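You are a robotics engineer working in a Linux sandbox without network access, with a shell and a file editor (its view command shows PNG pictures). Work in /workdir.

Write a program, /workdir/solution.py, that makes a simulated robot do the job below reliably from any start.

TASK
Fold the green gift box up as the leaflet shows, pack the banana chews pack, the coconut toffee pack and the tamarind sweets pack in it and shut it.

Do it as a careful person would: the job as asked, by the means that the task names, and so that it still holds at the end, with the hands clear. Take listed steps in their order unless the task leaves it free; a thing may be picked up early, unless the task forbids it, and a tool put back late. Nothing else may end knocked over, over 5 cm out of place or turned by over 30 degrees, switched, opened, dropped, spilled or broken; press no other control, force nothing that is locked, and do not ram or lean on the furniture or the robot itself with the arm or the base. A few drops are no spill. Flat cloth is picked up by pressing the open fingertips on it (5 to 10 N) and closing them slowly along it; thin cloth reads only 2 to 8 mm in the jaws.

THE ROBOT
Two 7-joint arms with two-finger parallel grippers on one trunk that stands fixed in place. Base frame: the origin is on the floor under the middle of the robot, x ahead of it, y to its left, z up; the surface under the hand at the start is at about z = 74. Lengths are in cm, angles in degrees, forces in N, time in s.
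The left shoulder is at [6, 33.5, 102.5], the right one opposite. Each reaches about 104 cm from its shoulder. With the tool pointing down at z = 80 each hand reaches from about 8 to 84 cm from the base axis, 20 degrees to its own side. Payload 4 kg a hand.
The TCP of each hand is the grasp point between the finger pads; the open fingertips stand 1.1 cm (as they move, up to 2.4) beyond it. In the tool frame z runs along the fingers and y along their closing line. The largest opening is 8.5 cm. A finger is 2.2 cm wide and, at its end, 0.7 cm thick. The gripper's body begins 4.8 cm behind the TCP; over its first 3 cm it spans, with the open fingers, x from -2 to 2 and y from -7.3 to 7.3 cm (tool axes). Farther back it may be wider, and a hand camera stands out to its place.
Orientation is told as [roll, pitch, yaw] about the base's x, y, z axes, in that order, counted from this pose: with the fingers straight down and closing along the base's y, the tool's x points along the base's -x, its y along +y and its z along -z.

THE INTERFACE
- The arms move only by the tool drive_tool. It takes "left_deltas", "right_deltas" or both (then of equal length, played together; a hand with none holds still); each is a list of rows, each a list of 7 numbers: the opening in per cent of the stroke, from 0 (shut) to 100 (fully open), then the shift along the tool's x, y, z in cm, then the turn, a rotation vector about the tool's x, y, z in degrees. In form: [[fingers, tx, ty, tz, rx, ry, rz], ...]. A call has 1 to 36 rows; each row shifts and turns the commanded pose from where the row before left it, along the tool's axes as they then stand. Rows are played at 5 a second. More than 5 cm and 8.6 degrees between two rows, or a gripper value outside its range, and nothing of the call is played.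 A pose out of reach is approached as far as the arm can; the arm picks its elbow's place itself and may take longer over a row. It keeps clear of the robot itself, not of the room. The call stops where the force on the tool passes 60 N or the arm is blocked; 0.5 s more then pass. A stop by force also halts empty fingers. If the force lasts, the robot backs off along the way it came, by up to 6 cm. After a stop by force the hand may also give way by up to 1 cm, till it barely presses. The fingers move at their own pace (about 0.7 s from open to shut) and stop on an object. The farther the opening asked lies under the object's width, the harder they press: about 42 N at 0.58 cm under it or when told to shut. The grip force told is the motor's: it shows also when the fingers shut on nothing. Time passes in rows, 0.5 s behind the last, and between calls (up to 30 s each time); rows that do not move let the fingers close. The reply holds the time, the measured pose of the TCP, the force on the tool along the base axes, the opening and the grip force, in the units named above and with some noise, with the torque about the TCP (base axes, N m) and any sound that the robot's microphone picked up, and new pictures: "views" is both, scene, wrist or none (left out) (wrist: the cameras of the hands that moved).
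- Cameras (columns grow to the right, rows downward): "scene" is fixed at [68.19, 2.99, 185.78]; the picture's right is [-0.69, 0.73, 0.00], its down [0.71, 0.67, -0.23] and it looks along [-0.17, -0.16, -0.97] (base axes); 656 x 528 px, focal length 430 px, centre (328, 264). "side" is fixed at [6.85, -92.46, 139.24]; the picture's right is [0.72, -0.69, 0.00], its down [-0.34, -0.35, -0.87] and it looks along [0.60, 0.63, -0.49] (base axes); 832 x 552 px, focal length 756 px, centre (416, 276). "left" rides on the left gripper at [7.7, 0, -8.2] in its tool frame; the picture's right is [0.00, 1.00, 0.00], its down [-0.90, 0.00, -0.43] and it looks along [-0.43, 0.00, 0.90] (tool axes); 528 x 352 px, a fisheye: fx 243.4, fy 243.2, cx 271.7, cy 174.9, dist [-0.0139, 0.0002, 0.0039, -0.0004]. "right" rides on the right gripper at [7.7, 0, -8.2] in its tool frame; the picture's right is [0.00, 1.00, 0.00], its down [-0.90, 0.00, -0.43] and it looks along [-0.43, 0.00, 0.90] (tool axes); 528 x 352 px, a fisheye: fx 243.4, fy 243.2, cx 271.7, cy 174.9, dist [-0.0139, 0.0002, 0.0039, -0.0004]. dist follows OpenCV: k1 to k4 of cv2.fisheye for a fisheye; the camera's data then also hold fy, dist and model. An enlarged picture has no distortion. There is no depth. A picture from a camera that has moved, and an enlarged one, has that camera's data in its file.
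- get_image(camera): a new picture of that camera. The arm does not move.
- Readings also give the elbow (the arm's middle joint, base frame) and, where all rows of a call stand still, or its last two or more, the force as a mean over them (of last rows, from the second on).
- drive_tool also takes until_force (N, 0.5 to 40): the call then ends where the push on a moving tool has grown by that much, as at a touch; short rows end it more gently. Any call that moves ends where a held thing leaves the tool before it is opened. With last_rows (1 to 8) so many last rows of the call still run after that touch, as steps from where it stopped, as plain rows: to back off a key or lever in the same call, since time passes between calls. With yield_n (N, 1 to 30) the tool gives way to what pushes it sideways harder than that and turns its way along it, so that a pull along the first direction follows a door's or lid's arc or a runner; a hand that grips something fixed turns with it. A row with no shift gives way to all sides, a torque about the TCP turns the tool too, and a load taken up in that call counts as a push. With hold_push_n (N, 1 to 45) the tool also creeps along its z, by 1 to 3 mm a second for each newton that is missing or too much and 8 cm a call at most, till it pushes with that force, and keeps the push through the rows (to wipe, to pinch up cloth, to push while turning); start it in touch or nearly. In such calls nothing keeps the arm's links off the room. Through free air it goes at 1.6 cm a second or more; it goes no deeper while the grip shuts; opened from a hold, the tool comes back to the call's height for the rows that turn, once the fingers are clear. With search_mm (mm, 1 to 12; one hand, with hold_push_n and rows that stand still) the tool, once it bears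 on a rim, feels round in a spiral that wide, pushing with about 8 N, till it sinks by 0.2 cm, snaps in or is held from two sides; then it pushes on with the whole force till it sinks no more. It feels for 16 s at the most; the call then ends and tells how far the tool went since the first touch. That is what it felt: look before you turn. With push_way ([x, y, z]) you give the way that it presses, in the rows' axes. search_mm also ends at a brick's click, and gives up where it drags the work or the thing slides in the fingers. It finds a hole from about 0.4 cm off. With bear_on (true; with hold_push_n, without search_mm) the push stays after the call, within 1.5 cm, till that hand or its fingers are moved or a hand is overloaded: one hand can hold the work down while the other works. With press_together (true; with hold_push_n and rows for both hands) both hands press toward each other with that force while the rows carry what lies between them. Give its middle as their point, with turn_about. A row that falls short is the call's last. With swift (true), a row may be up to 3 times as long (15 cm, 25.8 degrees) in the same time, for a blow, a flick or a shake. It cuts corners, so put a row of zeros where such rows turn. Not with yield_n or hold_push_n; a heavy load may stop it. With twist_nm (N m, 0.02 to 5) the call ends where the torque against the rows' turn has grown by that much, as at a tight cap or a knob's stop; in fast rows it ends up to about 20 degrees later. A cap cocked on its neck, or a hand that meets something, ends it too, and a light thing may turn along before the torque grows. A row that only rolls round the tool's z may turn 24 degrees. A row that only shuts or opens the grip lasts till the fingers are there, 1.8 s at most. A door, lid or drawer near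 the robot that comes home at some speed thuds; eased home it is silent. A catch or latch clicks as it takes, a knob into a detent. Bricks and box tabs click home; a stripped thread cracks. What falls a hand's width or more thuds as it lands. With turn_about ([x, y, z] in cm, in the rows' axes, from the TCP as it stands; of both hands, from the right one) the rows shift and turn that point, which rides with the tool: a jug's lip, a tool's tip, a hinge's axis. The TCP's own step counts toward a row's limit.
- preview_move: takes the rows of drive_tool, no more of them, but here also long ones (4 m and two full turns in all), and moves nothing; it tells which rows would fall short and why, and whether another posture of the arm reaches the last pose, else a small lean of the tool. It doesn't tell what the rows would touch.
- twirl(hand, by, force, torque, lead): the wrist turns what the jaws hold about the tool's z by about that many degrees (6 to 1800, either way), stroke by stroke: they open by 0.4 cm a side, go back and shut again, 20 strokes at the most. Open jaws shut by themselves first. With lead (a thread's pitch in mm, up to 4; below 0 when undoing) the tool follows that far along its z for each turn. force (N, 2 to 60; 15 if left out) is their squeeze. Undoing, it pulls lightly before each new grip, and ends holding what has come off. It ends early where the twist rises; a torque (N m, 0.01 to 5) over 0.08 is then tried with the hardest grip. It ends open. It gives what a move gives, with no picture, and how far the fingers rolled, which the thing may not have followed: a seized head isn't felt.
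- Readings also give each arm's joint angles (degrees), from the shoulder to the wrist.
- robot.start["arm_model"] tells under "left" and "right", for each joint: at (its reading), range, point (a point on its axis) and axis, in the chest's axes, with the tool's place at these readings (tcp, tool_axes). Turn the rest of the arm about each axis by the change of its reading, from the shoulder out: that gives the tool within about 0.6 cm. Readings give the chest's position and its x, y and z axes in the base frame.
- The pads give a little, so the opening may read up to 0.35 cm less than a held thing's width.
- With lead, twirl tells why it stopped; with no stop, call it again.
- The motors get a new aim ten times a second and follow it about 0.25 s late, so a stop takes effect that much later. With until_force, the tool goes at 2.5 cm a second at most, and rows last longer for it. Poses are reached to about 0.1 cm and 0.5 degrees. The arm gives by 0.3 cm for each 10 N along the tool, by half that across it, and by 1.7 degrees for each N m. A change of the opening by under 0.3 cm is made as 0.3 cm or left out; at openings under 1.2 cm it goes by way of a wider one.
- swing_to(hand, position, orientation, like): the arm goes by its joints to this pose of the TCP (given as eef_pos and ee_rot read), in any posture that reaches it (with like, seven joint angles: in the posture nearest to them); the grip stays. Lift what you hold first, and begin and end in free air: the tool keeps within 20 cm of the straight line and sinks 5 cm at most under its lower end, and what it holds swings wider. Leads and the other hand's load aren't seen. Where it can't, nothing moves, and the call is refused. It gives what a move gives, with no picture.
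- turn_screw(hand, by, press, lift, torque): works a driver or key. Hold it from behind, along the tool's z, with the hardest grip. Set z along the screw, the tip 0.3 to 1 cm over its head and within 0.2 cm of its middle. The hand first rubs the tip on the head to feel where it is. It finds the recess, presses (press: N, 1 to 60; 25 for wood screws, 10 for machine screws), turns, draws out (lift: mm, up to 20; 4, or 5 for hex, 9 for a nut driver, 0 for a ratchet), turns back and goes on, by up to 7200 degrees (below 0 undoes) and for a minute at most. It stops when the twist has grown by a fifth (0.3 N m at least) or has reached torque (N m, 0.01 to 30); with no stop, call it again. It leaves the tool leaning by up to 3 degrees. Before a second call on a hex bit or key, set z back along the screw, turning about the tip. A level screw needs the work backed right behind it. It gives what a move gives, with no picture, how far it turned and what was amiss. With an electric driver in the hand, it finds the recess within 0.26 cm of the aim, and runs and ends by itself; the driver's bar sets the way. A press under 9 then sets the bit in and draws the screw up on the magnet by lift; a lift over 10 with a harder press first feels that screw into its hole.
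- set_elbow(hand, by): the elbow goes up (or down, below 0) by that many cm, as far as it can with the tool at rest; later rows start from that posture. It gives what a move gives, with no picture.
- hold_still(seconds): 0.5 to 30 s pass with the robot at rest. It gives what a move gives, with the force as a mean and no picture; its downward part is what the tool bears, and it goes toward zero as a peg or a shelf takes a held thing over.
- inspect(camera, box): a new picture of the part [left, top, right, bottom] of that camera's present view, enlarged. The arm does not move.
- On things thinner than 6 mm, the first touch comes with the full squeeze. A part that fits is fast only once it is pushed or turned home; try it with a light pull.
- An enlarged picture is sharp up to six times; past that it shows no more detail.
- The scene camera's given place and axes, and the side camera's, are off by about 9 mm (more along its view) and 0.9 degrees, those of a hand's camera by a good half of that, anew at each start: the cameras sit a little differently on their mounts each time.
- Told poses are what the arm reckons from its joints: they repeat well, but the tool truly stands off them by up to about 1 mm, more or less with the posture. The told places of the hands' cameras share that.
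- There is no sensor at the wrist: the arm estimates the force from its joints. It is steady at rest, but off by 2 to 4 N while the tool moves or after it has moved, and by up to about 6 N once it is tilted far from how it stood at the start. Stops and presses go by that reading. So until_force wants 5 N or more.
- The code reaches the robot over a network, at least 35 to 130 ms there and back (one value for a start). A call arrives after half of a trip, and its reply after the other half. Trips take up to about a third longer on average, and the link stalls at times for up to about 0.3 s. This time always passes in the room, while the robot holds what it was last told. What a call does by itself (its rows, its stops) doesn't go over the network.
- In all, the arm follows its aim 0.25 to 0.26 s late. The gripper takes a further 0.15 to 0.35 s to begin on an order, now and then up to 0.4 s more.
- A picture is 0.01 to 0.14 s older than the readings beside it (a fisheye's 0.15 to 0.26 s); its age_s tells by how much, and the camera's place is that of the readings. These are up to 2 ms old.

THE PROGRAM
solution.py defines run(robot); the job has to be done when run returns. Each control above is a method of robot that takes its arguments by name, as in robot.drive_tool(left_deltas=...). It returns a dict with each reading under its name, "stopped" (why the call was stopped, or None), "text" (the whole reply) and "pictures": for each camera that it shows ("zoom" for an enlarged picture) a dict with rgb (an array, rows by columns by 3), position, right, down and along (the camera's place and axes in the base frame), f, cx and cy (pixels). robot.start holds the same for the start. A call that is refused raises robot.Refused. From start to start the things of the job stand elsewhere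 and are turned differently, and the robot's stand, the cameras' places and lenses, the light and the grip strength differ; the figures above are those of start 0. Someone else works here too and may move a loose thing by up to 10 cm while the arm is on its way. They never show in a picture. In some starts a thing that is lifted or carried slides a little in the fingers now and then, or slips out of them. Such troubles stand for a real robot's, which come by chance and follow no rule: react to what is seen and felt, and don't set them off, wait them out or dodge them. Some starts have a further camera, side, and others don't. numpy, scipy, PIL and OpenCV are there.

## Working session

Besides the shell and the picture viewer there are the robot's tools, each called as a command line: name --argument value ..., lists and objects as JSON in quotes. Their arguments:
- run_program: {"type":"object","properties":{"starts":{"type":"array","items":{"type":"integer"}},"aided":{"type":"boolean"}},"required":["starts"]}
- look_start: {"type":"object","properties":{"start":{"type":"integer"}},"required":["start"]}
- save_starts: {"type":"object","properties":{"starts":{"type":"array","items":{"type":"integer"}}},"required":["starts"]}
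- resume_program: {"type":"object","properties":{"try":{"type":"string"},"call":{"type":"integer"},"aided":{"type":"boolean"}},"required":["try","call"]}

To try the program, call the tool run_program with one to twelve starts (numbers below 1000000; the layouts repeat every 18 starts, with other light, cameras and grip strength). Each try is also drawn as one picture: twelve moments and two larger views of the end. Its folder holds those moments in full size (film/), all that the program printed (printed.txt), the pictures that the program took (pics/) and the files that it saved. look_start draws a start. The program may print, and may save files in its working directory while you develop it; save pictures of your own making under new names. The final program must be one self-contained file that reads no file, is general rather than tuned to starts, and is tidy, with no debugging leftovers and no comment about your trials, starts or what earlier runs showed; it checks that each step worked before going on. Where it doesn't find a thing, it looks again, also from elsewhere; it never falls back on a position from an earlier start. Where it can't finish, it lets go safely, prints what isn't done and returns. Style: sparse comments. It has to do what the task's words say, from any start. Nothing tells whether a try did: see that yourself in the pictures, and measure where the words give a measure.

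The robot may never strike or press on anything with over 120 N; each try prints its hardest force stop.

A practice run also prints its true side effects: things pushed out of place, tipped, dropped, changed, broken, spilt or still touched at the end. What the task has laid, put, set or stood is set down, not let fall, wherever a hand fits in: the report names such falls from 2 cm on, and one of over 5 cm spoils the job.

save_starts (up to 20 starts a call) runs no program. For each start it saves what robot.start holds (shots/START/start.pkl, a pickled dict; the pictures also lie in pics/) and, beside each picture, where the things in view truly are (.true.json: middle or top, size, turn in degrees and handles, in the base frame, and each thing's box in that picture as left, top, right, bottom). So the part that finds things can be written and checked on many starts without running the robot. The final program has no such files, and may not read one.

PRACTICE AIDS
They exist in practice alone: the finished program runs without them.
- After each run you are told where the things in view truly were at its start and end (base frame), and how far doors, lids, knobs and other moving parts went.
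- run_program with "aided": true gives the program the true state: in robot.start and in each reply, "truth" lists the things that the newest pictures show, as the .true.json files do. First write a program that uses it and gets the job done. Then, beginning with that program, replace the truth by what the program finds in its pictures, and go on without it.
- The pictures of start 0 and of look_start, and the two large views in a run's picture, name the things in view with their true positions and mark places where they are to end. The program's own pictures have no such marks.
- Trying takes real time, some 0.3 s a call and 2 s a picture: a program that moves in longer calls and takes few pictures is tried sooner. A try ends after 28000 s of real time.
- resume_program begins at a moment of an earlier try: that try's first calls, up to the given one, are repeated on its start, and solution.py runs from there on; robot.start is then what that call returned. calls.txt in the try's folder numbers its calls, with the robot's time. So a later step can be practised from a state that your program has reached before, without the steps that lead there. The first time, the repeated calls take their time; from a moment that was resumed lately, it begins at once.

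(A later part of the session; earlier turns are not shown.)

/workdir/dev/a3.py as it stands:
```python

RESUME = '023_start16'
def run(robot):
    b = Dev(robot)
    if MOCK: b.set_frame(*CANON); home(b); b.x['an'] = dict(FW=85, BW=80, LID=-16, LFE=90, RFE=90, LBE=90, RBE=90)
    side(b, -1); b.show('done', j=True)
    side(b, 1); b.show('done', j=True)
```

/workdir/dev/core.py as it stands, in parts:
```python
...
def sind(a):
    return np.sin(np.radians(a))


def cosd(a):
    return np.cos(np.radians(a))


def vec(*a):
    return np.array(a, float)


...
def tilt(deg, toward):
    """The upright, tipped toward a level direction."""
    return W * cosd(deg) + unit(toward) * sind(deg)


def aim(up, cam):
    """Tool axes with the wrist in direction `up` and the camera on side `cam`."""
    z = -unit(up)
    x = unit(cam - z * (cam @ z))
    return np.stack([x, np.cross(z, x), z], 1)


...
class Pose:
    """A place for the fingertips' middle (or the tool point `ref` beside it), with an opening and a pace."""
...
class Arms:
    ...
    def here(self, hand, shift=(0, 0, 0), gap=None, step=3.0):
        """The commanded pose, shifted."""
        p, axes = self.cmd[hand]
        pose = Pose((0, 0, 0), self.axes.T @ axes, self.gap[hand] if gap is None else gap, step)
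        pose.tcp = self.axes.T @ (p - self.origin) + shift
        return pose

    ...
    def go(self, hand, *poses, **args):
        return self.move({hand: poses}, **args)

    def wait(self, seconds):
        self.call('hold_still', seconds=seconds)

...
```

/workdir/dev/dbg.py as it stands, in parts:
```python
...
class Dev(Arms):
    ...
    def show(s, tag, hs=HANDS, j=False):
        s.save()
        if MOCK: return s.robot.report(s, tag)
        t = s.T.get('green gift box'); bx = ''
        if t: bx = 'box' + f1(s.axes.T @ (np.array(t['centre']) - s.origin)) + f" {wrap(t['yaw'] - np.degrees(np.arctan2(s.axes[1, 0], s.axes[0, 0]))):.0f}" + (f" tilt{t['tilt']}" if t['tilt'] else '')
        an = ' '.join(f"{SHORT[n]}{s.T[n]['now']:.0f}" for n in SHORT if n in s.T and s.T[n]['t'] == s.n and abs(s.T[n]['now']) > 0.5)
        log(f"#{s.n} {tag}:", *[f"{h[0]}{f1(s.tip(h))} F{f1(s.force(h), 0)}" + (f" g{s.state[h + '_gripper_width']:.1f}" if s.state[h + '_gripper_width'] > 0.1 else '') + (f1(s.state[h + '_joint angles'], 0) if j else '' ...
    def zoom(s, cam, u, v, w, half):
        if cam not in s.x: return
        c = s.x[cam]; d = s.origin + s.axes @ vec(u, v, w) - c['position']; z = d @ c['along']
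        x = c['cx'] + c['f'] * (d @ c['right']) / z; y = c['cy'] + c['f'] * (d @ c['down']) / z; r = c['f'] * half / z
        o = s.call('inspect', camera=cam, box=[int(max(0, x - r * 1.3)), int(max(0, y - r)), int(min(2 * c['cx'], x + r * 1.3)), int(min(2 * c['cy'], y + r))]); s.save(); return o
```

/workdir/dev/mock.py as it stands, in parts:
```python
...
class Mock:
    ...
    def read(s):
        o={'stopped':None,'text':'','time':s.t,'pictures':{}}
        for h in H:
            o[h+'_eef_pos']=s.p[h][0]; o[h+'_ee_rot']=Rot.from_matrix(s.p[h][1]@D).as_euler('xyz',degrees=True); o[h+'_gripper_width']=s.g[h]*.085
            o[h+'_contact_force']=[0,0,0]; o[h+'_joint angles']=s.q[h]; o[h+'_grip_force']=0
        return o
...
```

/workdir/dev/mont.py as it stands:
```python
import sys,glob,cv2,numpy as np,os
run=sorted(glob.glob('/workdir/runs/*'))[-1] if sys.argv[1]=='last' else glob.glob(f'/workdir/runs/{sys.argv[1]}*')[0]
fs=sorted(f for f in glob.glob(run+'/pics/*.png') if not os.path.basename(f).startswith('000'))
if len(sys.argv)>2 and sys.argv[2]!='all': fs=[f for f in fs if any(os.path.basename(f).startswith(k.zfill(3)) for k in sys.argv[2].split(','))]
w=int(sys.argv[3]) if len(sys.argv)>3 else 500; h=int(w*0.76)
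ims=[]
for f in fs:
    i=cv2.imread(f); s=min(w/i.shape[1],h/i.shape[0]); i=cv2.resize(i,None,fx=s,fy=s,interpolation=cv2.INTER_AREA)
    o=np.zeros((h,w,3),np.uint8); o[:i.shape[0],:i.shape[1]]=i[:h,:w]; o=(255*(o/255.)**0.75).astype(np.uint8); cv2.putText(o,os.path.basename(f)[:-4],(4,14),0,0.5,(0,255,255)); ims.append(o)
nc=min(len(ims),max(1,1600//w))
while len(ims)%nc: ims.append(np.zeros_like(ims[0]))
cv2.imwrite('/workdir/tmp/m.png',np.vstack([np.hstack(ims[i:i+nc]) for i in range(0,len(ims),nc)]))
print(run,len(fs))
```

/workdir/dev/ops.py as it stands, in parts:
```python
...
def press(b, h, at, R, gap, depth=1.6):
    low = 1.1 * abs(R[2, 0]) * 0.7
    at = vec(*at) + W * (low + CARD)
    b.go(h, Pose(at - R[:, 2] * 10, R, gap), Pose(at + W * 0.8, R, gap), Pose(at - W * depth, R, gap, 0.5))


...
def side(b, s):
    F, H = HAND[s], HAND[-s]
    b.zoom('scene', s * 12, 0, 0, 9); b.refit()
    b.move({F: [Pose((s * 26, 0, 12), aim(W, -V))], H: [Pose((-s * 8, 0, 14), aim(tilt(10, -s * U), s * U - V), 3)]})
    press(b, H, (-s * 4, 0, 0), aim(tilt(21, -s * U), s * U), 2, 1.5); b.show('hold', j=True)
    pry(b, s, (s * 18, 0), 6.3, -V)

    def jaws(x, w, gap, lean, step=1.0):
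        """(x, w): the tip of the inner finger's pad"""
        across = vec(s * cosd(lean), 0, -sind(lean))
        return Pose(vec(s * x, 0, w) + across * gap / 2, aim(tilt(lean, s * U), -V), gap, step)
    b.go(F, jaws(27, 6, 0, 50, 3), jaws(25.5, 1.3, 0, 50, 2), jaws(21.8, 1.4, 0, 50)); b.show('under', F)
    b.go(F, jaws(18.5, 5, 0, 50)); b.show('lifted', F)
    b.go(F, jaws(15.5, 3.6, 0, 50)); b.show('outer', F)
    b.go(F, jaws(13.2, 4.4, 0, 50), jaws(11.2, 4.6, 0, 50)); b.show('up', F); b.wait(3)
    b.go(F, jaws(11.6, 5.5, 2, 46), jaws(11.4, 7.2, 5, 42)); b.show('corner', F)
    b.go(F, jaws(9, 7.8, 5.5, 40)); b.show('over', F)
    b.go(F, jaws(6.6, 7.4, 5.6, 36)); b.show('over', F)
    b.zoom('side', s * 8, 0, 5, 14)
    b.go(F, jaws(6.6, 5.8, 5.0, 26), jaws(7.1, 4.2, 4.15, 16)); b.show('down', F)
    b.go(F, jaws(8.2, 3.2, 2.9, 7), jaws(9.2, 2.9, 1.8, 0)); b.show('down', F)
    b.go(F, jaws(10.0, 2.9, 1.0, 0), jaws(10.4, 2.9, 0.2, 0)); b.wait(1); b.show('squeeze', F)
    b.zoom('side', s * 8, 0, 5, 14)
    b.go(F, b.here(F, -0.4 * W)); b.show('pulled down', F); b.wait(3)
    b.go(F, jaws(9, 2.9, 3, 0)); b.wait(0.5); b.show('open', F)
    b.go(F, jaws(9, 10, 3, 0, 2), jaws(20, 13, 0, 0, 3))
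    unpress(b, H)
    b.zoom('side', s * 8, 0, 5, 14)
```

resume_program --try "runs/023_start16" --call 101 --aided true

```text
start 16: the program ran to its end; ended at 356 s after 57 calls; force stops 0; side effects: none; picture: runs/024_start16/film.png
truly, at the start (base frame, cm): green gift box middle [52.9, -4.0, 74.1], turned -69.0 degrees; banana chews pack middle [44.2, 39.0, 75.1], turned -81.0 degrees; green gift box inside top [53.2, -3.9, 74.3], turned -69.0 degrees; coconut toffee pack middle [56.3, 27.6, 75.1], turned 3.0 degrees; tamarind sweets pack middle [40.9, -32.8, 75.1], turned -10.0 degrees; green gift box left inner wall middle [45.3, 15.8, 74.1], turned to 0.0 degrees (shut 90.0, open 0.0); green gift box left wall top middle [46.6, 12.5, 74.1], turned to 0.0 degrees (shut 90.0, open 0.0); green gift box front wall middle [43.6, -7.5, 74.1], turned to 0.0 degrees (shut 90.0, open 0.0); green gift box right front ear middle [48.6, -20.1, 74.1], turned to -0.0 degrees (shut 90.0, open 0.0); green gift box left outer wall middle [47.8, 9.2, 74.1], turned to 0.0 degrees (shut 90.0, open 0.0); green gift box left front ear middle [38.9, 5.1, 74.1], turned to -0.0 degrees (shut 90.0, open 0.0); green gift box right outer wall middle [57.9, -17.2, 74.1], turned to 0.0 degrees (shut 90.0, open 0.0); green gift box left back ear middle [57.2, 12.1, 74.1], turned to 0.0 degrees (shut 90.0, open 0.0); green gift box right wall top middle [59.2, -20.5, 74.1], turned to 0.0 degrees (shut 90.0, open 0.0); green gift box right inner wall middle [60.4, -23.8, 74.1], turned to 0.0 degrees (shut 90.0, open 0.0); green gift box back wall middle [62.1, -0.5, 74.1], turned to -0.0 degrees (shut 90.0, open 0.0)
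truly, at the end (base frame, cm): green gift box middle [49.6, 5.2, 74.1], turned -90.0 degrees; banana chews pack middle [42.1, 46.1, 75.1], turned 180.0 degrees; green gift box inside top [50.0, 5.2, 74.3], turned -90.0 degrees; coconut toffee pack middle [56.1, 46.1, 75.1], turned 0.0 degrees; tamarind sweets pack middle [41.9, -38.1, 75.1], turned 0.0 degrees; green gift box left front ear middle [45.6, 15.8, 77.7], turned to 88.6 degrees (shut 90.0, open 0.0); green gift box left back ear middle [54.4, 15.8, 78.0], turned to 85.7 degrees (shut 90.0, open 0.0); green gift box right inner wall middle [49.5, -14.0, 77.4], turned to 66.2 degrees (shut 90.0, open 0.0); green gift box left lid wing middle [61.9, 17.2, 85.9], turned to 3.9 degrees (shut 90.0, open 0.0); green gift box left outer wall middle [49.7, 19.3, 74.3], turned to 2.4 degrees (shut 90.0, open 0.0); green gift box front wall middle [42.5, 5.2, 77.3], turned to 82.0 degrees (shut 90.0, open 0.0); green gift box left inner wall middle [49.8, 24.3, 77.5], turned to 66.4 degrees (shut 90.0, open 0.0); green gift box back wall middle [57.2, 5.1, 77.3], turned to 72.5 degrees (shut 90.0, open 0.0); green gift box lid middle [61.9, 5.1, 85.7], turned to -16.5 degrees (shut 90.0, open 0.0); green gift box left wall top middle [49.7, 22.8, 74.4], turned to 0.9 degrees (shut 90.0, open 0.0); green gift box right lid wing middle [61.8, -7.1, 85.8], turned to 0.1 degrees (shut 90.0, open 0.0)
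truly, parts that move: green gift box left inner wall turns from 90 (shut) to 0 (open) degrees: 0 at the start, 0 to 115.2 on the way, 66.4 at the end; green gift box left wall top turns from 90 (shut) to 0 (open) degrees: 0 at the start, -1.2 to 12.3 on the way, 0.9 at the end; green gift box front wall turns from 90 (shut) to 0 (open) degrees: 0 at the start, 0 to 148.4 on the way, 82 at the end; green gift box right front ear turns from 90 (shut) to 0 (open) degrees: -0 at the start, -34.1 to 151.1 on the way, 87.6 at the end; green gift box left outer wall turns from 90 (shut) to 0 (open) degrees: 0 at the start, -0.1 to 18.8 on the way, 2.4 at the end; green gift box left front ear turns from 90 (shut) to 0 (open) degrees: -0 at the start, -33.6 to 153.1 on the way, 88.6 at the end; green gift box right outer wall turns from 90 (shut) to 0 (open) degrees: 0 at the start, -0.1 to 18.1 on the way, 1.8 at the end; green gift box left back ear turns from 90 (shut) to 0 (open) degrees: 0 at the start, -50.8 to 149.5 on the way, 85.7 at the end
```

```bash
cd /workdir; dev/lg; python3 dev/mont.py last all 400
```

```text
resumed 101 251.8 251.9
#104 hold: l[-26.0 -0.0 12.0] F[0 -1 -0][-38 48 -70 101 49 67 133] r[3.9 0.0 0.6] F[6 -6 28] g2.1[5 54 -37 97 22 28 45] box[0.0 0.0 0.1] 0 FW81 BW72 LID-16 LFE89 LBE86 RFE88 RBE89
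#105 in e=-0.15: l[-24.8 -0.0 -0.0] F[-10 -2 5] box[0.0 0.0 0.1] 0 FW81 BW72 LFE89 LBE86 RFE88 RBE89
#106    72: l[-20.7 -0.0 5.6] F[-4 -1 6] box[0.0 0.0 0.1] 0 FW81 BW72 LFE89 LBE86 LT9 LI61 RFE88 RBE89
#108    off: l[-23.4 -0.0 9.4] F[0 -1 -1] box[0.0 0.0 0.1] 0 FW81 BW72 LID-16 LBE86 LI30 RFE88 RBE89
#109 under: l[-21.8 -0.0 1.4] F[0 1 -0] box[0.0 0.0 0.1] 0 FW81 BW72 LFE89 LBE86 LO2 LT2 LI33 RFE88 RBE89
#110 lifted: l[-18.5 -0.1 5.1] F[0 -1 1] box[0.0 0.0 0.1] 0 FW81 BW72 LFE89 LBE86 LO19 LT9 LI54 RFE88 RBE89
#111 outer: l[-15.7 0.0 3.7] F[-2 1 1] box[0.0 0.0 0.1] 0 FW81 BW72 LFE89 LBE86 LO12 LT12 LI115 RFE88 RBE89
#112 up: l[-11.1 -0.1 4.6] F[1 -1 2] box[0.0 0.0 0.1] 0 FW81 BW72 LFE89 LBE86 LO2 LT4 LI113 RFE88 RBE89
#114 corner: l[-13.3 0.0 6.1] F[0 -2 12] g5.0 box[0.0 0.0 0.1] 0 FW81 BW72 LFE89 LBE86 LT-1 LI82 RFE88 RBE89
#115 over: l[-11.2 0.0 6.2] F[1 0 3] g5.5 box[0.0 0.0 0.1] 0 FW81 BW72 LFE89 LBE86 LT2 LI97 LW4 RFE88 RBE89
#116 over: l[-8.8 -0.0 5.8] F[-0 -1 1] g5.5 box[0.0 0.0 0.1] 0 FW81 BW72 LFE89 LBE86 LO2 LT5 LI108 RFE88 RBE89
#118 down: l[-9.0 -0.0 3.7] F[2 -0 -0] g4.2 box[0.0 0.0 0.1] 0 FW81 BW72 LFE89 LBE86 LO2 LT1 LI66 RFE88 RBE89
#119 down: l[-10.1 -0.1 3.0] F[1 0 -1] g1.9 box[0.0 0.0 0.1] 0 FW81 BW72 LFE89 LBE86 LO2 LT1 LI66 RFE88 RBE89
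#121 squeeze: l[-10.5 -0.1 2.9] F[0 -2 2] g0.3 box[0.0 0.0 0.1] 0 FW82 BW72 LFE90 LBE88 LO2 LT1 LI66 RFE88 RBE89
#123 pulled down: l[-10.4 -0.1 2.9] F[-0 -3 8] g0.3 box[0.0 0.0 0.1] 0 FW82 BW72 LFE91 LBE88 LO2 LT1 LI66 RFE88 RBE89
#126 open: l[-10.4 -0.1 2.9] F[2 -2 -1] g3.0 box[0.0 0.0 0.1] 0 FW82 BW72 LFE89 LBE86 LO2 LT1 LI66 RFE88 RBE89
   #128>> stopped in row 5 (right hand): the held thing left the tool; the commanded pose is now the measured one
#130 done: l[-20.0 -0.0 13.0] F[3 -2 1][-29 46 -68 99 47 68 128] r[7.3 0.0 9.7] F[-2 0 -1] g2.0[-4 44 -44 97 18 39 48] box[0.0 0.0 0.1] 0 FW82 BW72 LID-16 LT1 LI66 LW4 RFE88 RBE89
#133 hold: l[-3.9 0.0 0.6] F[-3 -9 30] g2.0[-11 52 -41 104 25 27 53] r[26.0 -0.0 12.0] F[-1 1 -1][-21 46 -62 98 44 65 125] box[0.0 0.0 0.1] 0 FW82 BW72 LID-16 LFE89 LBE86 LO2 LT1 LI66 RFE88 RBE89
#134 in e=-0.15: r[24.8 0.0 -0.1] F[12 -2 5] box[0.0 0.0 0.1] 0 FW82 BW72 LFE89 LBE86 LO2 LT1 LI66 RFE88
#135    72: r[20.8 0.1 5.8] F[7 -1 12] box[0.0 0.0 0.1] 0 FW82 BW72 LFE89 LBE86 LO2 LT1 RFE88 RBE89 RT5 RI64
#137    off: r[23.4 0.0 9.3] F[-1 1 -1] box[0.0 0.0 0.1] 0 FW82 BW72 LFE89 LBE86 LO2 LT1 LI66 RBE89 RI32
#138 under: r[21.8 0.0 1.5] F[0 1 -2] box[-0.0 0.1 0.1] 0 FW82 BW72 LFE89 LBE86 LO2 LT1 RFE88 RBE89 RO2 RT2 RI34
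#139 lifted: r[18.6 -0.0 5.1] F[1 -0 -3] box[-0.0 0.1 0.1] 0 FW82 BW72 LFE89 LBE86 LO2 LT1 RFE88 RBE89 RO18 RT8 RI54
#140 outer: r[15.6 0.1 3.7] F[2 1 0] box[-0.0 0.1 0.1] 0 FW82 BW72 LFE89 LBE86 LO2 LT1 RFE88 RBE89 RO11 RT12 RI117
#141 up: r[11.1 -0.0 4.7] F[-1 1 -1] box[-0.0 0.1 0.1] 0 FW82 BW72 LFE89 LBE86 LO2 LT1 RFE88 RBE89 RO1 RT4 RI112
#143 corner: r[13.3 0.1 6.2] F[2 -2 9] g5.0 box[-0.0 0.1 0.1] 0 FW82 BW72 LFE89 LBE86 LO2 LT1 RFE88 RBE89 RT-1 RI81
#144 over: r[11.1 0.1 6.2] F[1 2 1] g5.5 box[-0.0 0.1 0.1] 0 FW82 BW72 LFE89 LBE86 LO2 RFE88 RBE89 RT2 RI98
#145 over: r[8.9 0.1 5.8] F[-1 1 -1] g5.5 box[-0.0 0.1 0.1] 0 FW82 BW72 LFE89 LBE86 LO2 LT1 RFE88 RBE89 RO2 RT5 RI107
#147 down: r[9.1 0.0 3.7] F[-1 1 -1] g4.2 box[-0.0 0.1 0.1] 0 FW82 BW72 LFE89 LBE86 LO2 LT1 RFE88 RBE88 RO2 RT1 RI66
#148 down: r[10.2 0.0 3.0] F[-0 -1 0] g1.8 box[-0.0 0.1 0.1] 0 FW82 BW72 LFE89 LBE86 LO2 LT1 RFE88 RBE89 RO2 RT1 RI66
#150 squeeze: r[10.5 0.1 2.9] F[-2 1 -1] g0.3 box[-0.0 0.1 0.1] 0 FW82 BW72 LFE89 LBE86 LO2 LT1 RFE90 RBE90 RO2 RT1 RI66
#152 pulled down: r[10.4 0.1 2.9] F[-1 0 6] g0.3 box[-0.0 0.1 0.1] 0 FW82 BW72 LFE89 LBE86 LO2 LT1 RFE91 RBE91 RO2 RT1 RI66
#155 open: r[10.5 0.0 3.0] F[-2 1 0] g3.0 box[-0.0 0.1 0.1] 0 FW82 BW72 LFE89 LBE86 LO2 LT1 RFE88 RBE89 RO2 RT1 RI66
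#158 done: l[-7.2 -0.0 9.7] F[0 -0 -1] g1.9[-20 44 -50 103 19 40 58] r[20.0 0.1 13.0] F[-0 1 -0][-10 43 -55 93 38 64 125] box[-0.0 0.1 0.1] 0 FW82 BW72 LID-16 LFE89 LBE86 LO2 LT1 LI66 LW4 RI66
/workdir/runs/024_start16 9
```

```bash
cd /workdir; python3 - <<'E'
s=open('dev/ops.py').read()
a=s.index("    def jaws(x, w, gap"); b=s.index("    b.go(F, jaws(11.6, 5.5, 2, 46)")
s=s[:a]+'''    def jaws(x, w, gap, lean, step=1.0, finger=1):
        """(x, w): the tip of the inner (1) or outer (-1) finger's pad"""
        across = vec(s * cosd(lean), 0, -sind(lean))
        return Pose(vec(s * x, 0, w) + across * finger * gap / 2, aim(tilt(lean, s * U), -V), gap, step)
    low = lambda x, w, gap, step=1.0: jaws(x, w, gap, 54, step, -1)
    b.go(F, low(26.5, 6, 7, 3), low(25.5, 0.7, 7, 2), low(19.2, 0.7, 7)); b.show('under', F)
    b.go(F, low(17.8, 3, 7.5)); b.show('lifted', F)
    b.go(F, low(15.8, 4.3, 8.5)); b.show('lifted', F)
    b.go(F, low(13.7, 5, 8.5), low(11.6, 5.4, 8.5)); b.show('raised', F); b.wait(1)
    b.go(F, low(16, 6, 8.5, 2), low(22, 9, 8.5, 2), jaws(22, 7, 0, 50), jaws(20, 3, 0, 50, 2)); b.show('again', F)
    b.go(F, jaws(15, 3, 0, 50, 1.5), jaws(13.2, 4.2, 0, 50), jaws(11.3, 4.6, 0, 50)); b.show('up', F); b.wait(3)
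'''+s[b:]
s=s.replace("""    b.go(F, jaws(9, 7.8, 5.5, 40)); b.show('over', F)
""","""    b.go(F, jaws(10.4, 7.3, 5.2, 41, 0.5)); b.show('over', F)
    b.go(F, jaws(9, 7.5, 5.5, 40)); b.show('over', F)
""").replace("press(b, H, (-s * 4, 0, 0), aim(tilt(21, -s * U), s * U), 2, 1.5)","press(b, H, (-s * 3.7, 0.3, 0), aim(tilt(20, -s * U), s * U), 2, 1.5)")
open('dev/ops.py','w').write(s)
E
dev/mk ops.py a3.py; python3 dev/mock.py 2>&1 | grep 'hands\|table \|j[0-9]' | cut -c1-60 | head
```

```text
  20s under: table 1.1 llink left j7=160 | l LI~follower:0.3
  21s lifted: left j7=158 | r base~follower:-0.1 RFE~palm:0.
  40s down: hands 1.9 link/cam | l LFE~follower:0.9 LBE~link
  42s squeeze: hands 2.5 link/cam | l LFE~follower:0.5 LBE~f
  42s pulled down: hands 2.7 link/cam | l LFE~follower:0.5 L
  46s open: hands 2.2 link/cam | r base~follower:-0.1 RFE~pa
  50s done: hands 2.7 link/cam
  71s under: table 1.1 rlink | l base~follower:-0.1 LFE~palm
  91s down: hands 1.9 cam/link | l base~follower:-0.1 LFE~pa
  93s squeeze: hands 2.5 cam/link | l base~follower:-0.1 LFE
```

resume_program --try "runs/023_start16" --call 101 --aided true

```text
start 16: the program ran to its end; ended at 386 s after 67 calls; force stops 0; side effects: none; picture: runs/025_start16/film.png
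truly, at the start (base frame, cm): green gift box middle [52.9, -4.0, 74.1], turned -69.0 degrees; banana chews pack middle [44.2, 39.0, 75.1], turned -81.0 degrees; green gift box inside top [53.2, -3.9, 74.3], turned -69.0 degrees; coconut toffee pack middle [56.3, 27.6, 75.1], turned 3.0 degrees; tamarind sweets pack middle [40.9, -32.8, 75.1], turned -10.0 degrees; green gift box left inner wall middle [45.3, 15.8, 74.1], turned to 0.0 degrees (shut 90.0, open 0.0); green gift box left wall top middle [46.6, 12.5, 74.1], turned to 0.0 degrees (shut 90.0, open 0.0); green gift box front wall middle [43.6, -7.5, 74.1], turned to 0.0 degrees (shut 90.0, open 0.0); green gift box right front ear middle [48.6, -20.1, 74.1], turned to -0.0 degrees (shut 90.0, open 0.0); green gift box left outer wall middle [47.8, 9.2, 74.1], turned to 0.0 degrees (shut 90.0, open 0.0); green gift box left front ear middle [38.9, 5.1, 74.1], turned to -0.0 degrees (shut 90.0, open 0.0); green gift box right outer wall middle [57.9, -17.2, 74.1], turned to 0.0 degrees (shut 90.0, open 0.0); green gift box left back ear middle [57.2, 12.1, 74.1], turned to 0.0 degrees (shut 90.0, open 0.0); green gift box right wall top middle [59.2, -20.5, 74.1], turned to 0.0 degrees (shut 90.0, open 0.0); green gift box right inner wall middle [60.4, -23.8, 74.1], turned to 0.0 degrees (shut 90.0, open 0.0); green gift box back wall middle [62.1, -0.5, 74.1], turned to -0.0 degrees (shut 90.0, open 0.0)
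truly, at the end (base frame, cm): green gift box middle [49.9, 5.7, 74.1], turned -89.0 degrees; banana chews pack middle [42.1, 46.1, 75.1], turned 180.0 degrees; green gift box inside top [50.3, 5.7, 74.3], turned -89.0 degrees; coconut toffee pack middle [56.1, 46.1, 75.1], turned 0.0 degrees; tamarind sweets pack middle [41.9, -38.1, 75.1], turned 0.0 degrees; green gift box left inner wall middle [49.7, 19.8, 82.7], turned to 60.2 degrees (shut 90.0, open 0.0); green gift box left back ear middle [54.5, 16.5, 78.0], turned to 86.1 degrees (shut 90.0, open 0.0); green gift box left front ear middle [45.7, 16.3, 77.6], turned to 88.3 degrees (shut 90.0, open 0.0); green gift box left wall top middle [49.7, 20.9, 79.5], turned to 1.4 degrees (shut 90.0, open 0.0); green gift box left outer wall middle [49.7, 18.6, 76.7], turned to 51.0 degrees (shut 90.0, open 0.0); green gift box right inner wall middle [50.0, -11.2, 78.9], turned to 91.2 degrees (shut 90.0, open 0.0); green gift box left lid wing middle [61.8, 18.0, 86.0], turned to 3.8 degrees (shut 90.0, open 0.0); green gift box front wall middle [42.8, 5.7, 77.3], turned to 82.3 degrees (shut 90.0, open 0.0); green gift box back wall middle [57.5, 5.8, 77.3], turned to 73.0 degrees (shut 90.0, open 0.0); green gift box lid middle [62.0, 5.8, 85.8], turned to -16.6 degrees (shut 90.0, open 0.0); green gift box right wall top middle [50.0, -11.8, 75.7], turned to 1.5 degrees (shut 90.0, open 0.0)
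truly, parts that move: green gift box left inner wall turns from 90 (shut) to 0 (open) degrees: 0 at the start, 0 to 102.3 on the way, 60.2 at the end; green gift box left wall top turns from 90 (shut) to 0 (open) degrees: 0 at the start, 0 to 10.7 on the way, 1.4 at the end; green gift box front wall turns from 90 (shut) to 0 (open) degrees: 0 at the start, 0 to 82.3 on the way, 82.3 at the end; green gift box right front ear turns from 90 (shut) to 0 (open) degrees: -0 at the start, -0 to 121.2 on the way, 85.5 at the end; green gift box left outer wall turns from 90 (shut) to 0 (open) degrees: 0 at the start, -0.1 to 94.8 on the way, 51 at the end; green gift box left front ear turns from 90 (shut) to 0 (open) degrees: -0 at the start, -0 to 131.6 on the way, 88.3 at the end; green gift box right outer wall turns from 90 (shut) to 0 (open) degrees: 0 at the start, -0.1 to 94.1 on the way, -0 at the end; green gift box left back ear turns from 90 (shut) to 0 (open) degrees: 0 at the start, 0 to 105 on the way, 86.1 at the end
```

```bash
cd /workdir; dev/lg | sed 's/box\[[-0-9. ]*\] //; s/LID-16 //'; python3 dev/mont.py last all 400
```

```text
resumed 101 251.8 251.9
#104 hold: l[-26.0 -0.0 12.0] F[1 -1 0][-38 48 -70 101 49 67 133] r[3.6 0.3 0.6] F[5 -6 25] g2.0[6 54 -36 96 23 29 43] 0 FW81 BW72 LFE89 LBE86 RFE88 RBE89
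#105 in e=-0.17: l[-24.8 -0.0 -0.0] F[-10 1 7] 0 FW81 BW72 LFE89 LBE86 RFE88 RBE89
#106    72: l[-20.7 -0.0 5.6] F[-3 -2 7] 0 FW81 BW72 LFE89 LBE86 LT7 LI64 RFE88 RBE89
#108    off: l[-23.4 -0.0 9.3] F[1 -1 0] 0 FW81 BW72 LBE86 LI32 RFE88 RBE89
#109 under: l[-17.1 -0.1 3.6] F[1 0 1] g7.1 0 FW81 BW72 LFE89 LBE86 LT2 LI35 RFE88 RBE89
#110 lifted: l[-15.7 -0.0 6.1] F[-3 0 0] g7.6 0 FW81 BW72 LFE89 LBE86 LO18 LT5 LI39 RFE88 RBE89
#111 lifted: l[-13.2 -0.1 7.7] F[0 -1 -0] g8.5 0 FW81 BW72 LFE89 LBE86 LO41 LT2 LI32 LW4 RFE88 RBE89
#112 raised: l[-9.1 -0.0 8.9] F[-0 -1 1] g8.5 0 FW81 BW72 LFE89 LBE87 LO82 LT1 LI31 LW4 RFE88 RBE89
#114 again: l[-19.9 -0.0 3.0] F[2 -1 0] 0 FW81 BW72 LFE89 LBE86 LO40 LT1 LI31 RFE88 RBE89
#115 up: l[-11.3 -0.0 4.6] F[-1 -2 -2] 0 FW81 BW72 LFE89 LBE89 LO89 LT1 LI31 RFE88 RBE89
#117 corner: l[-13.2 -0.1 5.5] F[2 -2 3] g5.0 0 FW81 BW72 LFE89 LBE89 LO89 LT1 LI31 LW4 RFE88 RBE89
#118 over: l[-12.4 0.0 5.7] F[-0 -1 2] g5.4 0 FW81 BW72 LFE107 LBE98 LO93 LT4 LI32 LW4 RFE88 RBE89
#119 over: l[-11.2 0.1 6.0] F[-1 -2 6] g5.5 0 FW81 BW72 LFE126 LBE103 LO94 LT8 LI36 LW4 RFE88 RBE89
#120 over: l[-8.9 0.0 5.9] F[-2 -1 2] g5.6 0 FW81 BW72 LFE132 LBE105 LO95 LT9 LI45 LW4 RFE88 RBE89
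#122 down: l[-9.3 0.0 4.1] F[-4 -1 8] g4.7 0 FW81 BW72 LFE105 LBE97 LO92 LT11 LI72 RFE88 RBE89
#123 down: l[-10.0 0.1 3.6] F[-1 -1 11] g3.5 0 FW81 BW72 LFE100 LBE94 LO92 LT10 LI95 RFE88 RBE89
#125 squeeze: l[-10.3 0.1 3.6] F[1 -2 12] g3.5 0 FW81 BW72 LFE90 LBE89 LO90 LT9 LI99 RFE88 RBE89
#127 pulled down: l[-10.3 0.1 3.4] F[-0 -1 15] g3.5 0 FW81 BW72 LFE90 LBE90 LO90 LT9 LI101 RFE88 RBE89
   #129>> stopped in row 1 (left hand): the held thing left the tool; the commanded pose is now the measured one
#131 open: l[-10.3 0.1 3.4] F[3 -3 10] g3.6 0 FW81 BW73 LFE90 LBE90 LO90 LT9 LI102 RFE88 RBE89
#134 done: l[-20.0 0.0 12.8] F[3 0 0][-29 47 -69 99 48 68 127] r[6.8 0.3 9.7] F[-1 0 -1] g1.9[-2 45 -44 95 18 40 47] 0 FW81 BW73 LO52 LT2 LI60 LW4 RFE88 RBE89
#137 hold: l[-3.7 0.6 0.6] F[-3 -7 37] g2.4[-10 53 -41 102 27 29 51] r[25.9 0.0 11.9] F[-1 0 -0][-21 46 -62 98 44 64 125] 0 FW81 BW73 LFE89 LBE86 LO41 LT6 LI92 RFE88 RBE89
#138 in e=-0.15: r[24.8 0.1 -0.1] F[12 0 8] 0 FW81 BW73 LFE89 LBE86 LO41 LT6 LI92 RFE88
#139    72: r[20.8 0.1 5.8] F[7 -1 12] 0 FW81 BW73 LFE89 LBE86 LO41 LT6 LI92 RBE89 RT4 RI65
#141    off: r[23.4 0.1 9.2] F[0 0 1] 0 FW81 BW73 LFE89 LBE86 LO41 LT6 LI92 RI32
#142 under: r[17.0 0.1 3.4] F[1 1 -2] g7.0 0 FW81 BW73 LFE89 LBE86 LO41 LI92 RFE88 RBE88 RT2 RI35
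#143 lifted: r[15.6 0.1 6.0] F[2 1 -3] g7.6 0 FW81 BW73 LFE89 LBE86 LO41 LI92 RFE88 RBE88 RO18 RT3 RI37
#144 lifted: r[13.2 0.0 7.7] F[0 2 -2] g8.5 0 FW81 BW73 LFE89 LBE86 LO41 LI92 RFE88 RBE88 RO40 RT1 RI31
#145 raised: r[9.2 0.1 9.2] F[4 1 7] g8.5 0 FW81 BW73 LFE89 LBE86 LO42 LI92 RFE109 RBE100 RO93 RT-8 RI-32
   #147>> stopped in row 16 (left hand): the held thing left the tool; the commanded pose is now the measured one
#148 again: r[21.4 0.7 3.9] F[26 1 19] g0.3 0 FW81 BW73 LFE88 LBE86 LO43 LT5 LI92 RFE88 RI42
   #149>> stopped in row 9 (right hand): the held thing left the tool; the commanded pose is now the measured one
#150 up: r[11.3 -0.1 4.7] F[-1 1 -1] 0 FW81 BW73 LFE88 LBE86 LO44 LI92 RFE88 RBE88 RO25 RT8 RI136
#152 corner: r[13.3 -0.1 5.6] F[-2 0 -1] g5.0 0 FW81 BW73 LFE88 LBE86 LO45 LI92 RFE88 RBE88 RO1 RT4 RI118
#153 over: r[12.4 -0.1 5.7] F[0 1 -1] g5.3 0 FW81 BW73 LFE88 LBE86 LO45 LI92 RFE88 RBE88 RO6 RT5 RI124
#154 over: r[11.1 -0.1 5.9] F[-0 1 -0] g5.6 0 FW81 BW73 LFE88 LBE86 LO45 LI92 RFE88 RBE88 RO16 RT7 RI134
#155 over: r[8.9 -0.1 5.9] F[-1 0 -1] g5.6 0 FW81 BW73 LFE88 LBE86 LO45 LI92 RFE88 RBE88 RO23 RT7 RI142
#157 down: r[9.1 -0.1 3.7] F[-0 0 1] g4.1 0 FW81 BW73 LFE88 LBE86 LO45 LI92 RFE88 RBE88 RO15 RT7 RI150
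#158 down: r[10.1 -0.1 2.9] F[-0 1 0] g1.9 0 FW80 BW73 LFE88 LBE86 LO45 LI92 RFE88 RBE88 RO15 RT6 RI152
#160 squeeze: r[10.4 -0.1 3.0] F[-4 -0 1] g0.3 0 FW81 BW73 LFE88 LBE86 LO45 LI92 RFE85 RBE88 RO17 RT6 RI151
#162 pulled down: r[10.3 -0.1 2.9] F[-4 1 5] g0.3 0 FW82 BW73 LFE88 LBE86 LO45 LI92 RFE86 RBE88 RO17 RT6 RI152
#165 open: r[10.5 -0.2 3.0] F[-3 0 2] g3.0 0 FW82 BW73 LFE88 LBE86 LO45 LI92 RFE86 RBE88 RT4 RI149
#168 done: l[-6.8 0.3 9.7] F[3 -1 -0] g1.9[-19 44 -50 102 21 40 55] r[20.0 -0.0 13.0] F[1 0 1][-10 43 -56 93 39 64 124] 1 FW82 BW73 LID-17 LFE88 LBE86 LO51 LT1 LI60 LW4 RT2 RI91
/workdir/runs/025_start16 9
```

```bash
cd /workdir; ls runs/025_start16/pics | tr '\n' ' '; python3 dev/mont.py last all 530
```

```text
132_zoom.json 132_zoom.png 133_zoom.json 133_zoom.png 154_zoom.json 154_zoom.png 160_zoom.json 160_zoom.png 168_zoom.json 168_zoom.png 169_zoom.json 169_zoom.png 193_zoom.json 193_zoom.png 198_zoom.json 198_zoom.png 206_zoom.json 206_zoom.png /workdir/runs/025_start16 9
```

View /workdir/tmp/m.png

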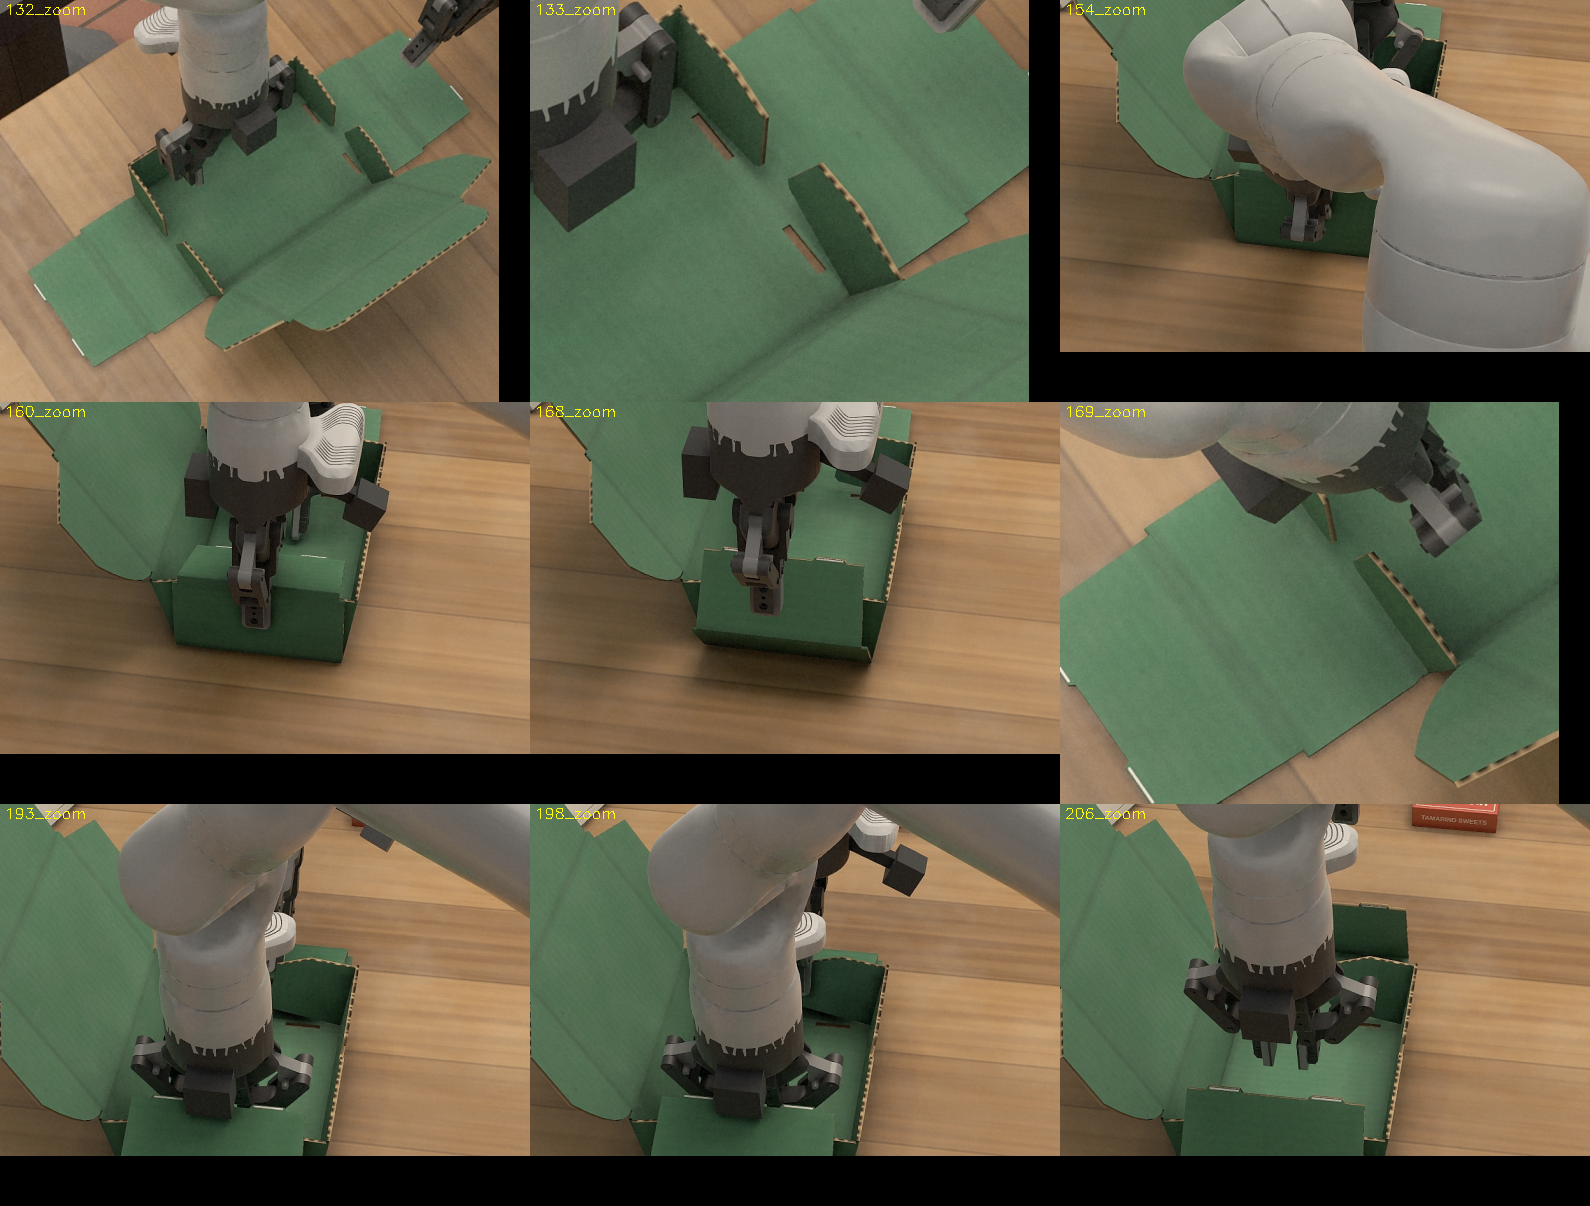

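```bash
cd /workdir; python3 - <<'E'
s=open('dev/ops.py').read()
a=s.index("    b.go(F, low(26.5, 6, 7, 3)"); b=s.index("    b.zoom('side', s * 8, 0, 5, 14)\n    b.go(F, b.here(F, -0.4 * W))")
s=s[:a]+'''    b.go(F, low(26.5, 6, 7, 3), low(25.5, 0.7, 7, 2), low(19.2, 0.7, 7), low(17.8, 3, 7.5), low(15.8, 4.3, 8.5), low(14.3, 4.7, 8.5)); b.show('raised', F); b.wait(1)
    b.go(F, low(17, 5, 8.5, 2), low(24, 8, 8.5, 2), jaws(23, 6, 0, 50), jaws(20, 2, 0, 50, 2)); b.show('again', F)
    b.go(F, jaws(16, 2, 0, 50, 1.5), jaws(13.2, 4.2, 0, 50), jaws(11.3, 4.6, 0, 50)); b.show('up', F); b.wait(3)
    b.go(F, jaws(17, 5, 0, 50, 2), jaws(18.5, 10, 5, 50, 2)); b.show('behind', F)
    b.go(F, jaws(14, 11, 6.5, 50, 1.5)); b.show('over', F)
    b.go(F, jaws(9.8, 10.8, 6.5, 50)); b.show('over', F)
    b.go(F, jaws(7.2, 9.3, 6.4, 48)); b.show('over', F)
    b.go(F, jaws(6.3, 7.4, 5.9, 36)); b.show('over', F)
    b.go(F, jaws(6.5, 5.8, 5.1, 26), jaws(7.1, 4.3, 4.15, 16)); b.show('down', F)
    b.go(F, jaws(8.2, 3.4, 2.9, 7)); b.show('down', F)
    b.go(F, jaws(9.0, 3.1, 2.0, 0)); b.show('down', F)
    b.go(F, jaws(9.5, 3.1, 1.5, 0)); b.show('down', F)
    b.go(F, jaws(10.0, 3.1, 1.0, 0)); b.show('down', F)
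    b.go(F, jaws(10.4, 3.1, 0.2, 0)); b.wait(1); b.show('squeeze', F)
'''+s[b:]
s=s.replace("jaws(9, 2.9, 3, 0)","jaws(9, 3.1, 3, 0)")
open('dev/ops.py','w').write(s)
s=open('dev/a3.py').read().replace("    side(b, 1); b.show('done', j=True)\n","")
open('dev/a3.py','w').write(s)
E
dev/mk ops.py a3.py; python3 dev/mock.py 2>&1 | grep 'hands\|table \|j[0-9]' | cut -c1-60 | head -4
```

```text
  21s raised: table 1.1 llink left j7=160 | r base~follower:
  40s down: hands 2.8 link/cam | r base~follower:-0.1 RFE~pa
  40s down: hands 1.8 link/cam | r base~follower:-0.1 RFE~pa
  41s down: hands 2.1 link/cam | r base~follower:-0.1 RFE~pa
```

resume_program --try "runs/023_start16" --call 101 --aided true

```text
start 16: the program ran to its end; ended at 314 s after 32 calls; force stops 0; side effects: none; picture: runs/026_start16/film.png
truly, at the start (base frame, cm): green gift box middle [52.9, -4.0, 74.1], turned -69.0 degrees; banana chews pack middle [44.2, 39.0, 75.1], turned -81.0 degrees; green gift box inside top [53.2, -3.9, 74.3], turned -69.0 degrees; coconut toffee pack middle [56.3, 27.6, 75.1], turned 3.0 degrees; tamarind sweets pack middle [40.9, -32.8, 75.1], turned -10.0 degrees; green gift box left inner wall middle [45.3, 15.8, 74.1], turned to 0.0 degrees (shut 90.0, open 0.0); green gift box left wall top middle [46.6, 12.5, 74.1], turned to 0.0 degrees (shut 90.0, open 0.0); green gift box front wall middle [43.6, -7.5, 74.1], turned to 0.0 degrees (shut 90.0, open 0.0); green gift box right front ear middle [48.6, -20.1, 74.1], turned to -0.0 degrees (shut 90.0, open 0.0); green gift box left outer wall middle [47.8, 9.2, 74.1], turned to 0.0 degrees (shut 90.0, open 0.0); green gift box left front ear middle [38.9, 5.1, 74.1], turned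 to -0.0 degrees (shut 90.0, open 0.0); green gift box right outer wall middle [57.9, -17.2, 74.1], turned to 0.0 degrees (shut 90.0, open 0.0); green gift box left back ear middle [57.2, 12.1, 74.1], turned to 0.0 degrees (shut 90.0, open 0.0); green gift box right wall top middle [59.2, -20.5, 74.1], turned to 0.0 degrees (shut 90.0, open 0.0); green gift box right inner wall middle [60.4, -23.8, 74.1], turned to 0.0 degrees (shut 90.0, open 0.0); green gift box back wall middle [62.1, -0.5, 74.1], turned to -0.0 degrees (shut 90.0, open 0.0)
truly, at the end (base frame, cm): green gift box middle [49.5, 5.3, 74.1], turned -90.0 degrees; banana chews pack middle [42.1, 46.1, 75.1], turned 180.0 degrees; green gift box inside top [49.9, 5.3, 74.3], turned -90.0 degrees; coconut toffee pack middle [56.1, 46.1, 75.1], turned 0.0 degrees; tamarind sweets pack middle [41.9, -38.1, 75.1], turned 0.0 degrees; green gift box right back ear middle [53.8, -5.3, 77.8], turned to 88.5 degrees (shut 90.0, open 0.0); green gift box left inner wall middle [49.6, 18.5, 82.2], turned to 67.4 degrees (shut 90.0, open 0.0); green gift box right front ear middle [45.3, -5.3, 77.7], turned to 87.5 degrees (shut 90.0, open 0.0); green gift box left wall top middle [49.6, 20.5, 79.5], turned to 13.6 degrees (shut 90.0, open 0.0); green gift box right lid wing middle [60.3, -6.9, 86.5], turned to 0.1 degrees (shut 90.0, open 0.0); green gift box lid middle [60.3, 5.3, 86.3], turned to -16.5 degrees (shut 90.0, open 0.0); green gift box left lid wing middle [60.3, 17.4, 86.5], turned to 3.9 degrees (shut 90.0, open 0.0); green gift box back wall middle [56.8, 5.3, 77.4], turned to 79.6 degrees (shut 90.0, open 0.0); green gift box right outer wall middle [49.5, -8.8, 74.2], turned to 0.0 degrees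 (shut 90.0, open 0.0); green gift box front wall middle [42.4, 5.3, 77.3], turned to 81.2 degrees (shut 90.0, open 0.0); green gift box left outer wall middle [49.6, 18.2, 76.7], turned to 50.2 degrees (shut 90.0, open 0.0)
truly, parts that move: green gift box left inner wall turns from 90 (shut) to 0 (open) degrees: 0 at the start, 0 to 114.4 on the way, 67.4 at the end; green gift box left wall top turns from 90 (shut) to 0 (open) degrees: 0 at the start, 0 to 32.7 on the way, 13.6 at the end; green gift box front wall turns from 90 (shut) to 0 (open) degrees: 0 at the start, 0 to 81.4 on the way, 81.2 at the end; green gift box right front ear turns from 90 (shut) to 0 (open) degrees: -0 at the start, -0 to 87.6 on the way, 87.5 at the end; green gift box left outer wall turns from 90 (shut) to 0 (open) degrees: 0 at the start, -0.1 to 90.5 on the way, 50.2 at the end; green gift box left front ear turns from 90 (shut) to 0 (open) degrees: -0 at the start, -0 to 91 on the way, 89.5 at the end; green gift box right outer wall turns from 90 (shut) to 0 (open) degrees: 0 at the start, 0 to 0 on the way, 0 at the end; green gift box left back ear turns from 90 (shut) to 0 (open) degrees: 0 at the start, 0 to 91.5 on the way, 89.4 at the end
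```

```bash
cd /workdir; dev/lg | sed 's/box\[[-0-9. ]*\] //; s/LID-16 //; s/ RFE88//; s/ RBE89//; s/ LW4//'; python3 dev/mont.py last all 400
```

```text
resumed 101 251.8 251.9
#104 hold: l[-26.0 -0.1 12.0] F[1 -1 0][-38 48 -70 101 49 67 133] r[3.7 0.3 0.6] F[4 -6 25] g2.1[6 54 -36 96 23 29 43] 0 FW81 BW72 LFE89 LBE86
#105 in e=-0.15: l[-24.8 -0.0 -0.0] F[-10 -2 8] 0 FW81 BW72 LFE89 LBE86
#106    72: l[-20.7 -0.0 5.6] F[-5 -2 8] 0 FW81 BW72 LFE89 LBE86 LT8 LI62
#108    off: l[-23.4 -0.0 9.3] F[1 -2 -0] 0 FW81 BW72 LBE86 LI31
#109 raised: l[-11.8 -0.1 8.1] F[-1 -1 -2] g8.5 0 FW81 BW72 LFE89 LBE86 LO53 LT1 LI30
#111 again: l[-19.9 -0.1 2.0] F[3 -1 2] 0 FW81 BW72 LFE89 LBE86 LO25 LT1 LI30
#112 up: l[-11.3 -0.1 4.7] F[0 -0 -1] 0 FW81 BW72 LFE89 LBE89 LO88 LT1 LI31
#114 behind: l[-20.1 -0.0 8.2] F[2 1 1] g5.0 0 FW81 BW72 LFE89 LBE86 LO47 LT1 LI31
#115 over: l[-16.1 -0.1 8.6] F[3 -1 1] g6.5 0 FW81 BW72 LFE89 LBE86 LO62 LT2 LI33
#116 over: l[-11.9 -0.1 8.4] F[0 -0 -0] g6.5 0 FW81 BW72 LFE89 LBE86 LO81 LT4 LI38
#117 over: l[-9.4 -0.0 7.0] F[1 0 2] g6.5 0 FW81 BW72 LFE91 LBE91 LO90 LT8 LI51
#118 over: l[-8.7 -0.1 5.8] F[3 -3 3] g5.9 0 FW81 BW72 LFE90 LBE92 LO90 LT13 LI74
#119 down: l[-8.7 0.0 5.0] F[1 -3 23] g4.5 0 FW81 BW72 LFE91 LBE91 LO90 LT9 LI102
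#120 down: l[-8.9 0.0 5.1] F[7 -5 30] g4.2 0 FW81 BW73 LFE90 LBE90 LO90 LT9 LI106
#121 down: l[-8.9 0.1 5.2] F[8 -7 34] g4.1 0 FW81 BW73 LFE90 LBE90 LO90 LT10 LI107
#122 down: l[-8.9 0.1 5.2] F[12 -6 32] g4.1 0 FW81 BW74 LFE90 LBE90 LO90 LT11 LI108
#123 down: l[-9.1 0.1 5.1] F[15 -7 31] g3.9 0 FW81 BW74 LFE90 LBE90 LO90 LT12 LI109
#125 squeeze: l[-9.3 0.1 5.0] F[13 -5 29] g3.5 0 FW81 BW75 LFE90 LBE90 LO90 LT14 LI112
#127 pulled down: l[-9.4 0.1 4.8] F[12 -7 34] g3.4 0 FW81 BW76 LFE90 LBE90 LO90 LT17 LI113
#130 open: l[-9.8 0.2 3.7] F[10 2 8] g3.1 0 FW81 BW79 LFE90 LBE89 LO89 LT33 LI113
#133 done: l[-20.0 -0.0 13.0] F[1 -1 -1][-29 47 -68 99 47 68 128] r[6.8 0.3 9.9] F[0 -0 -2] g2.0[-2 44 -43 95 18 40 47] 0 FW81 BW80 LO50 LT14 LI67 RBE88
/workdir/runs/026_start16 4
```

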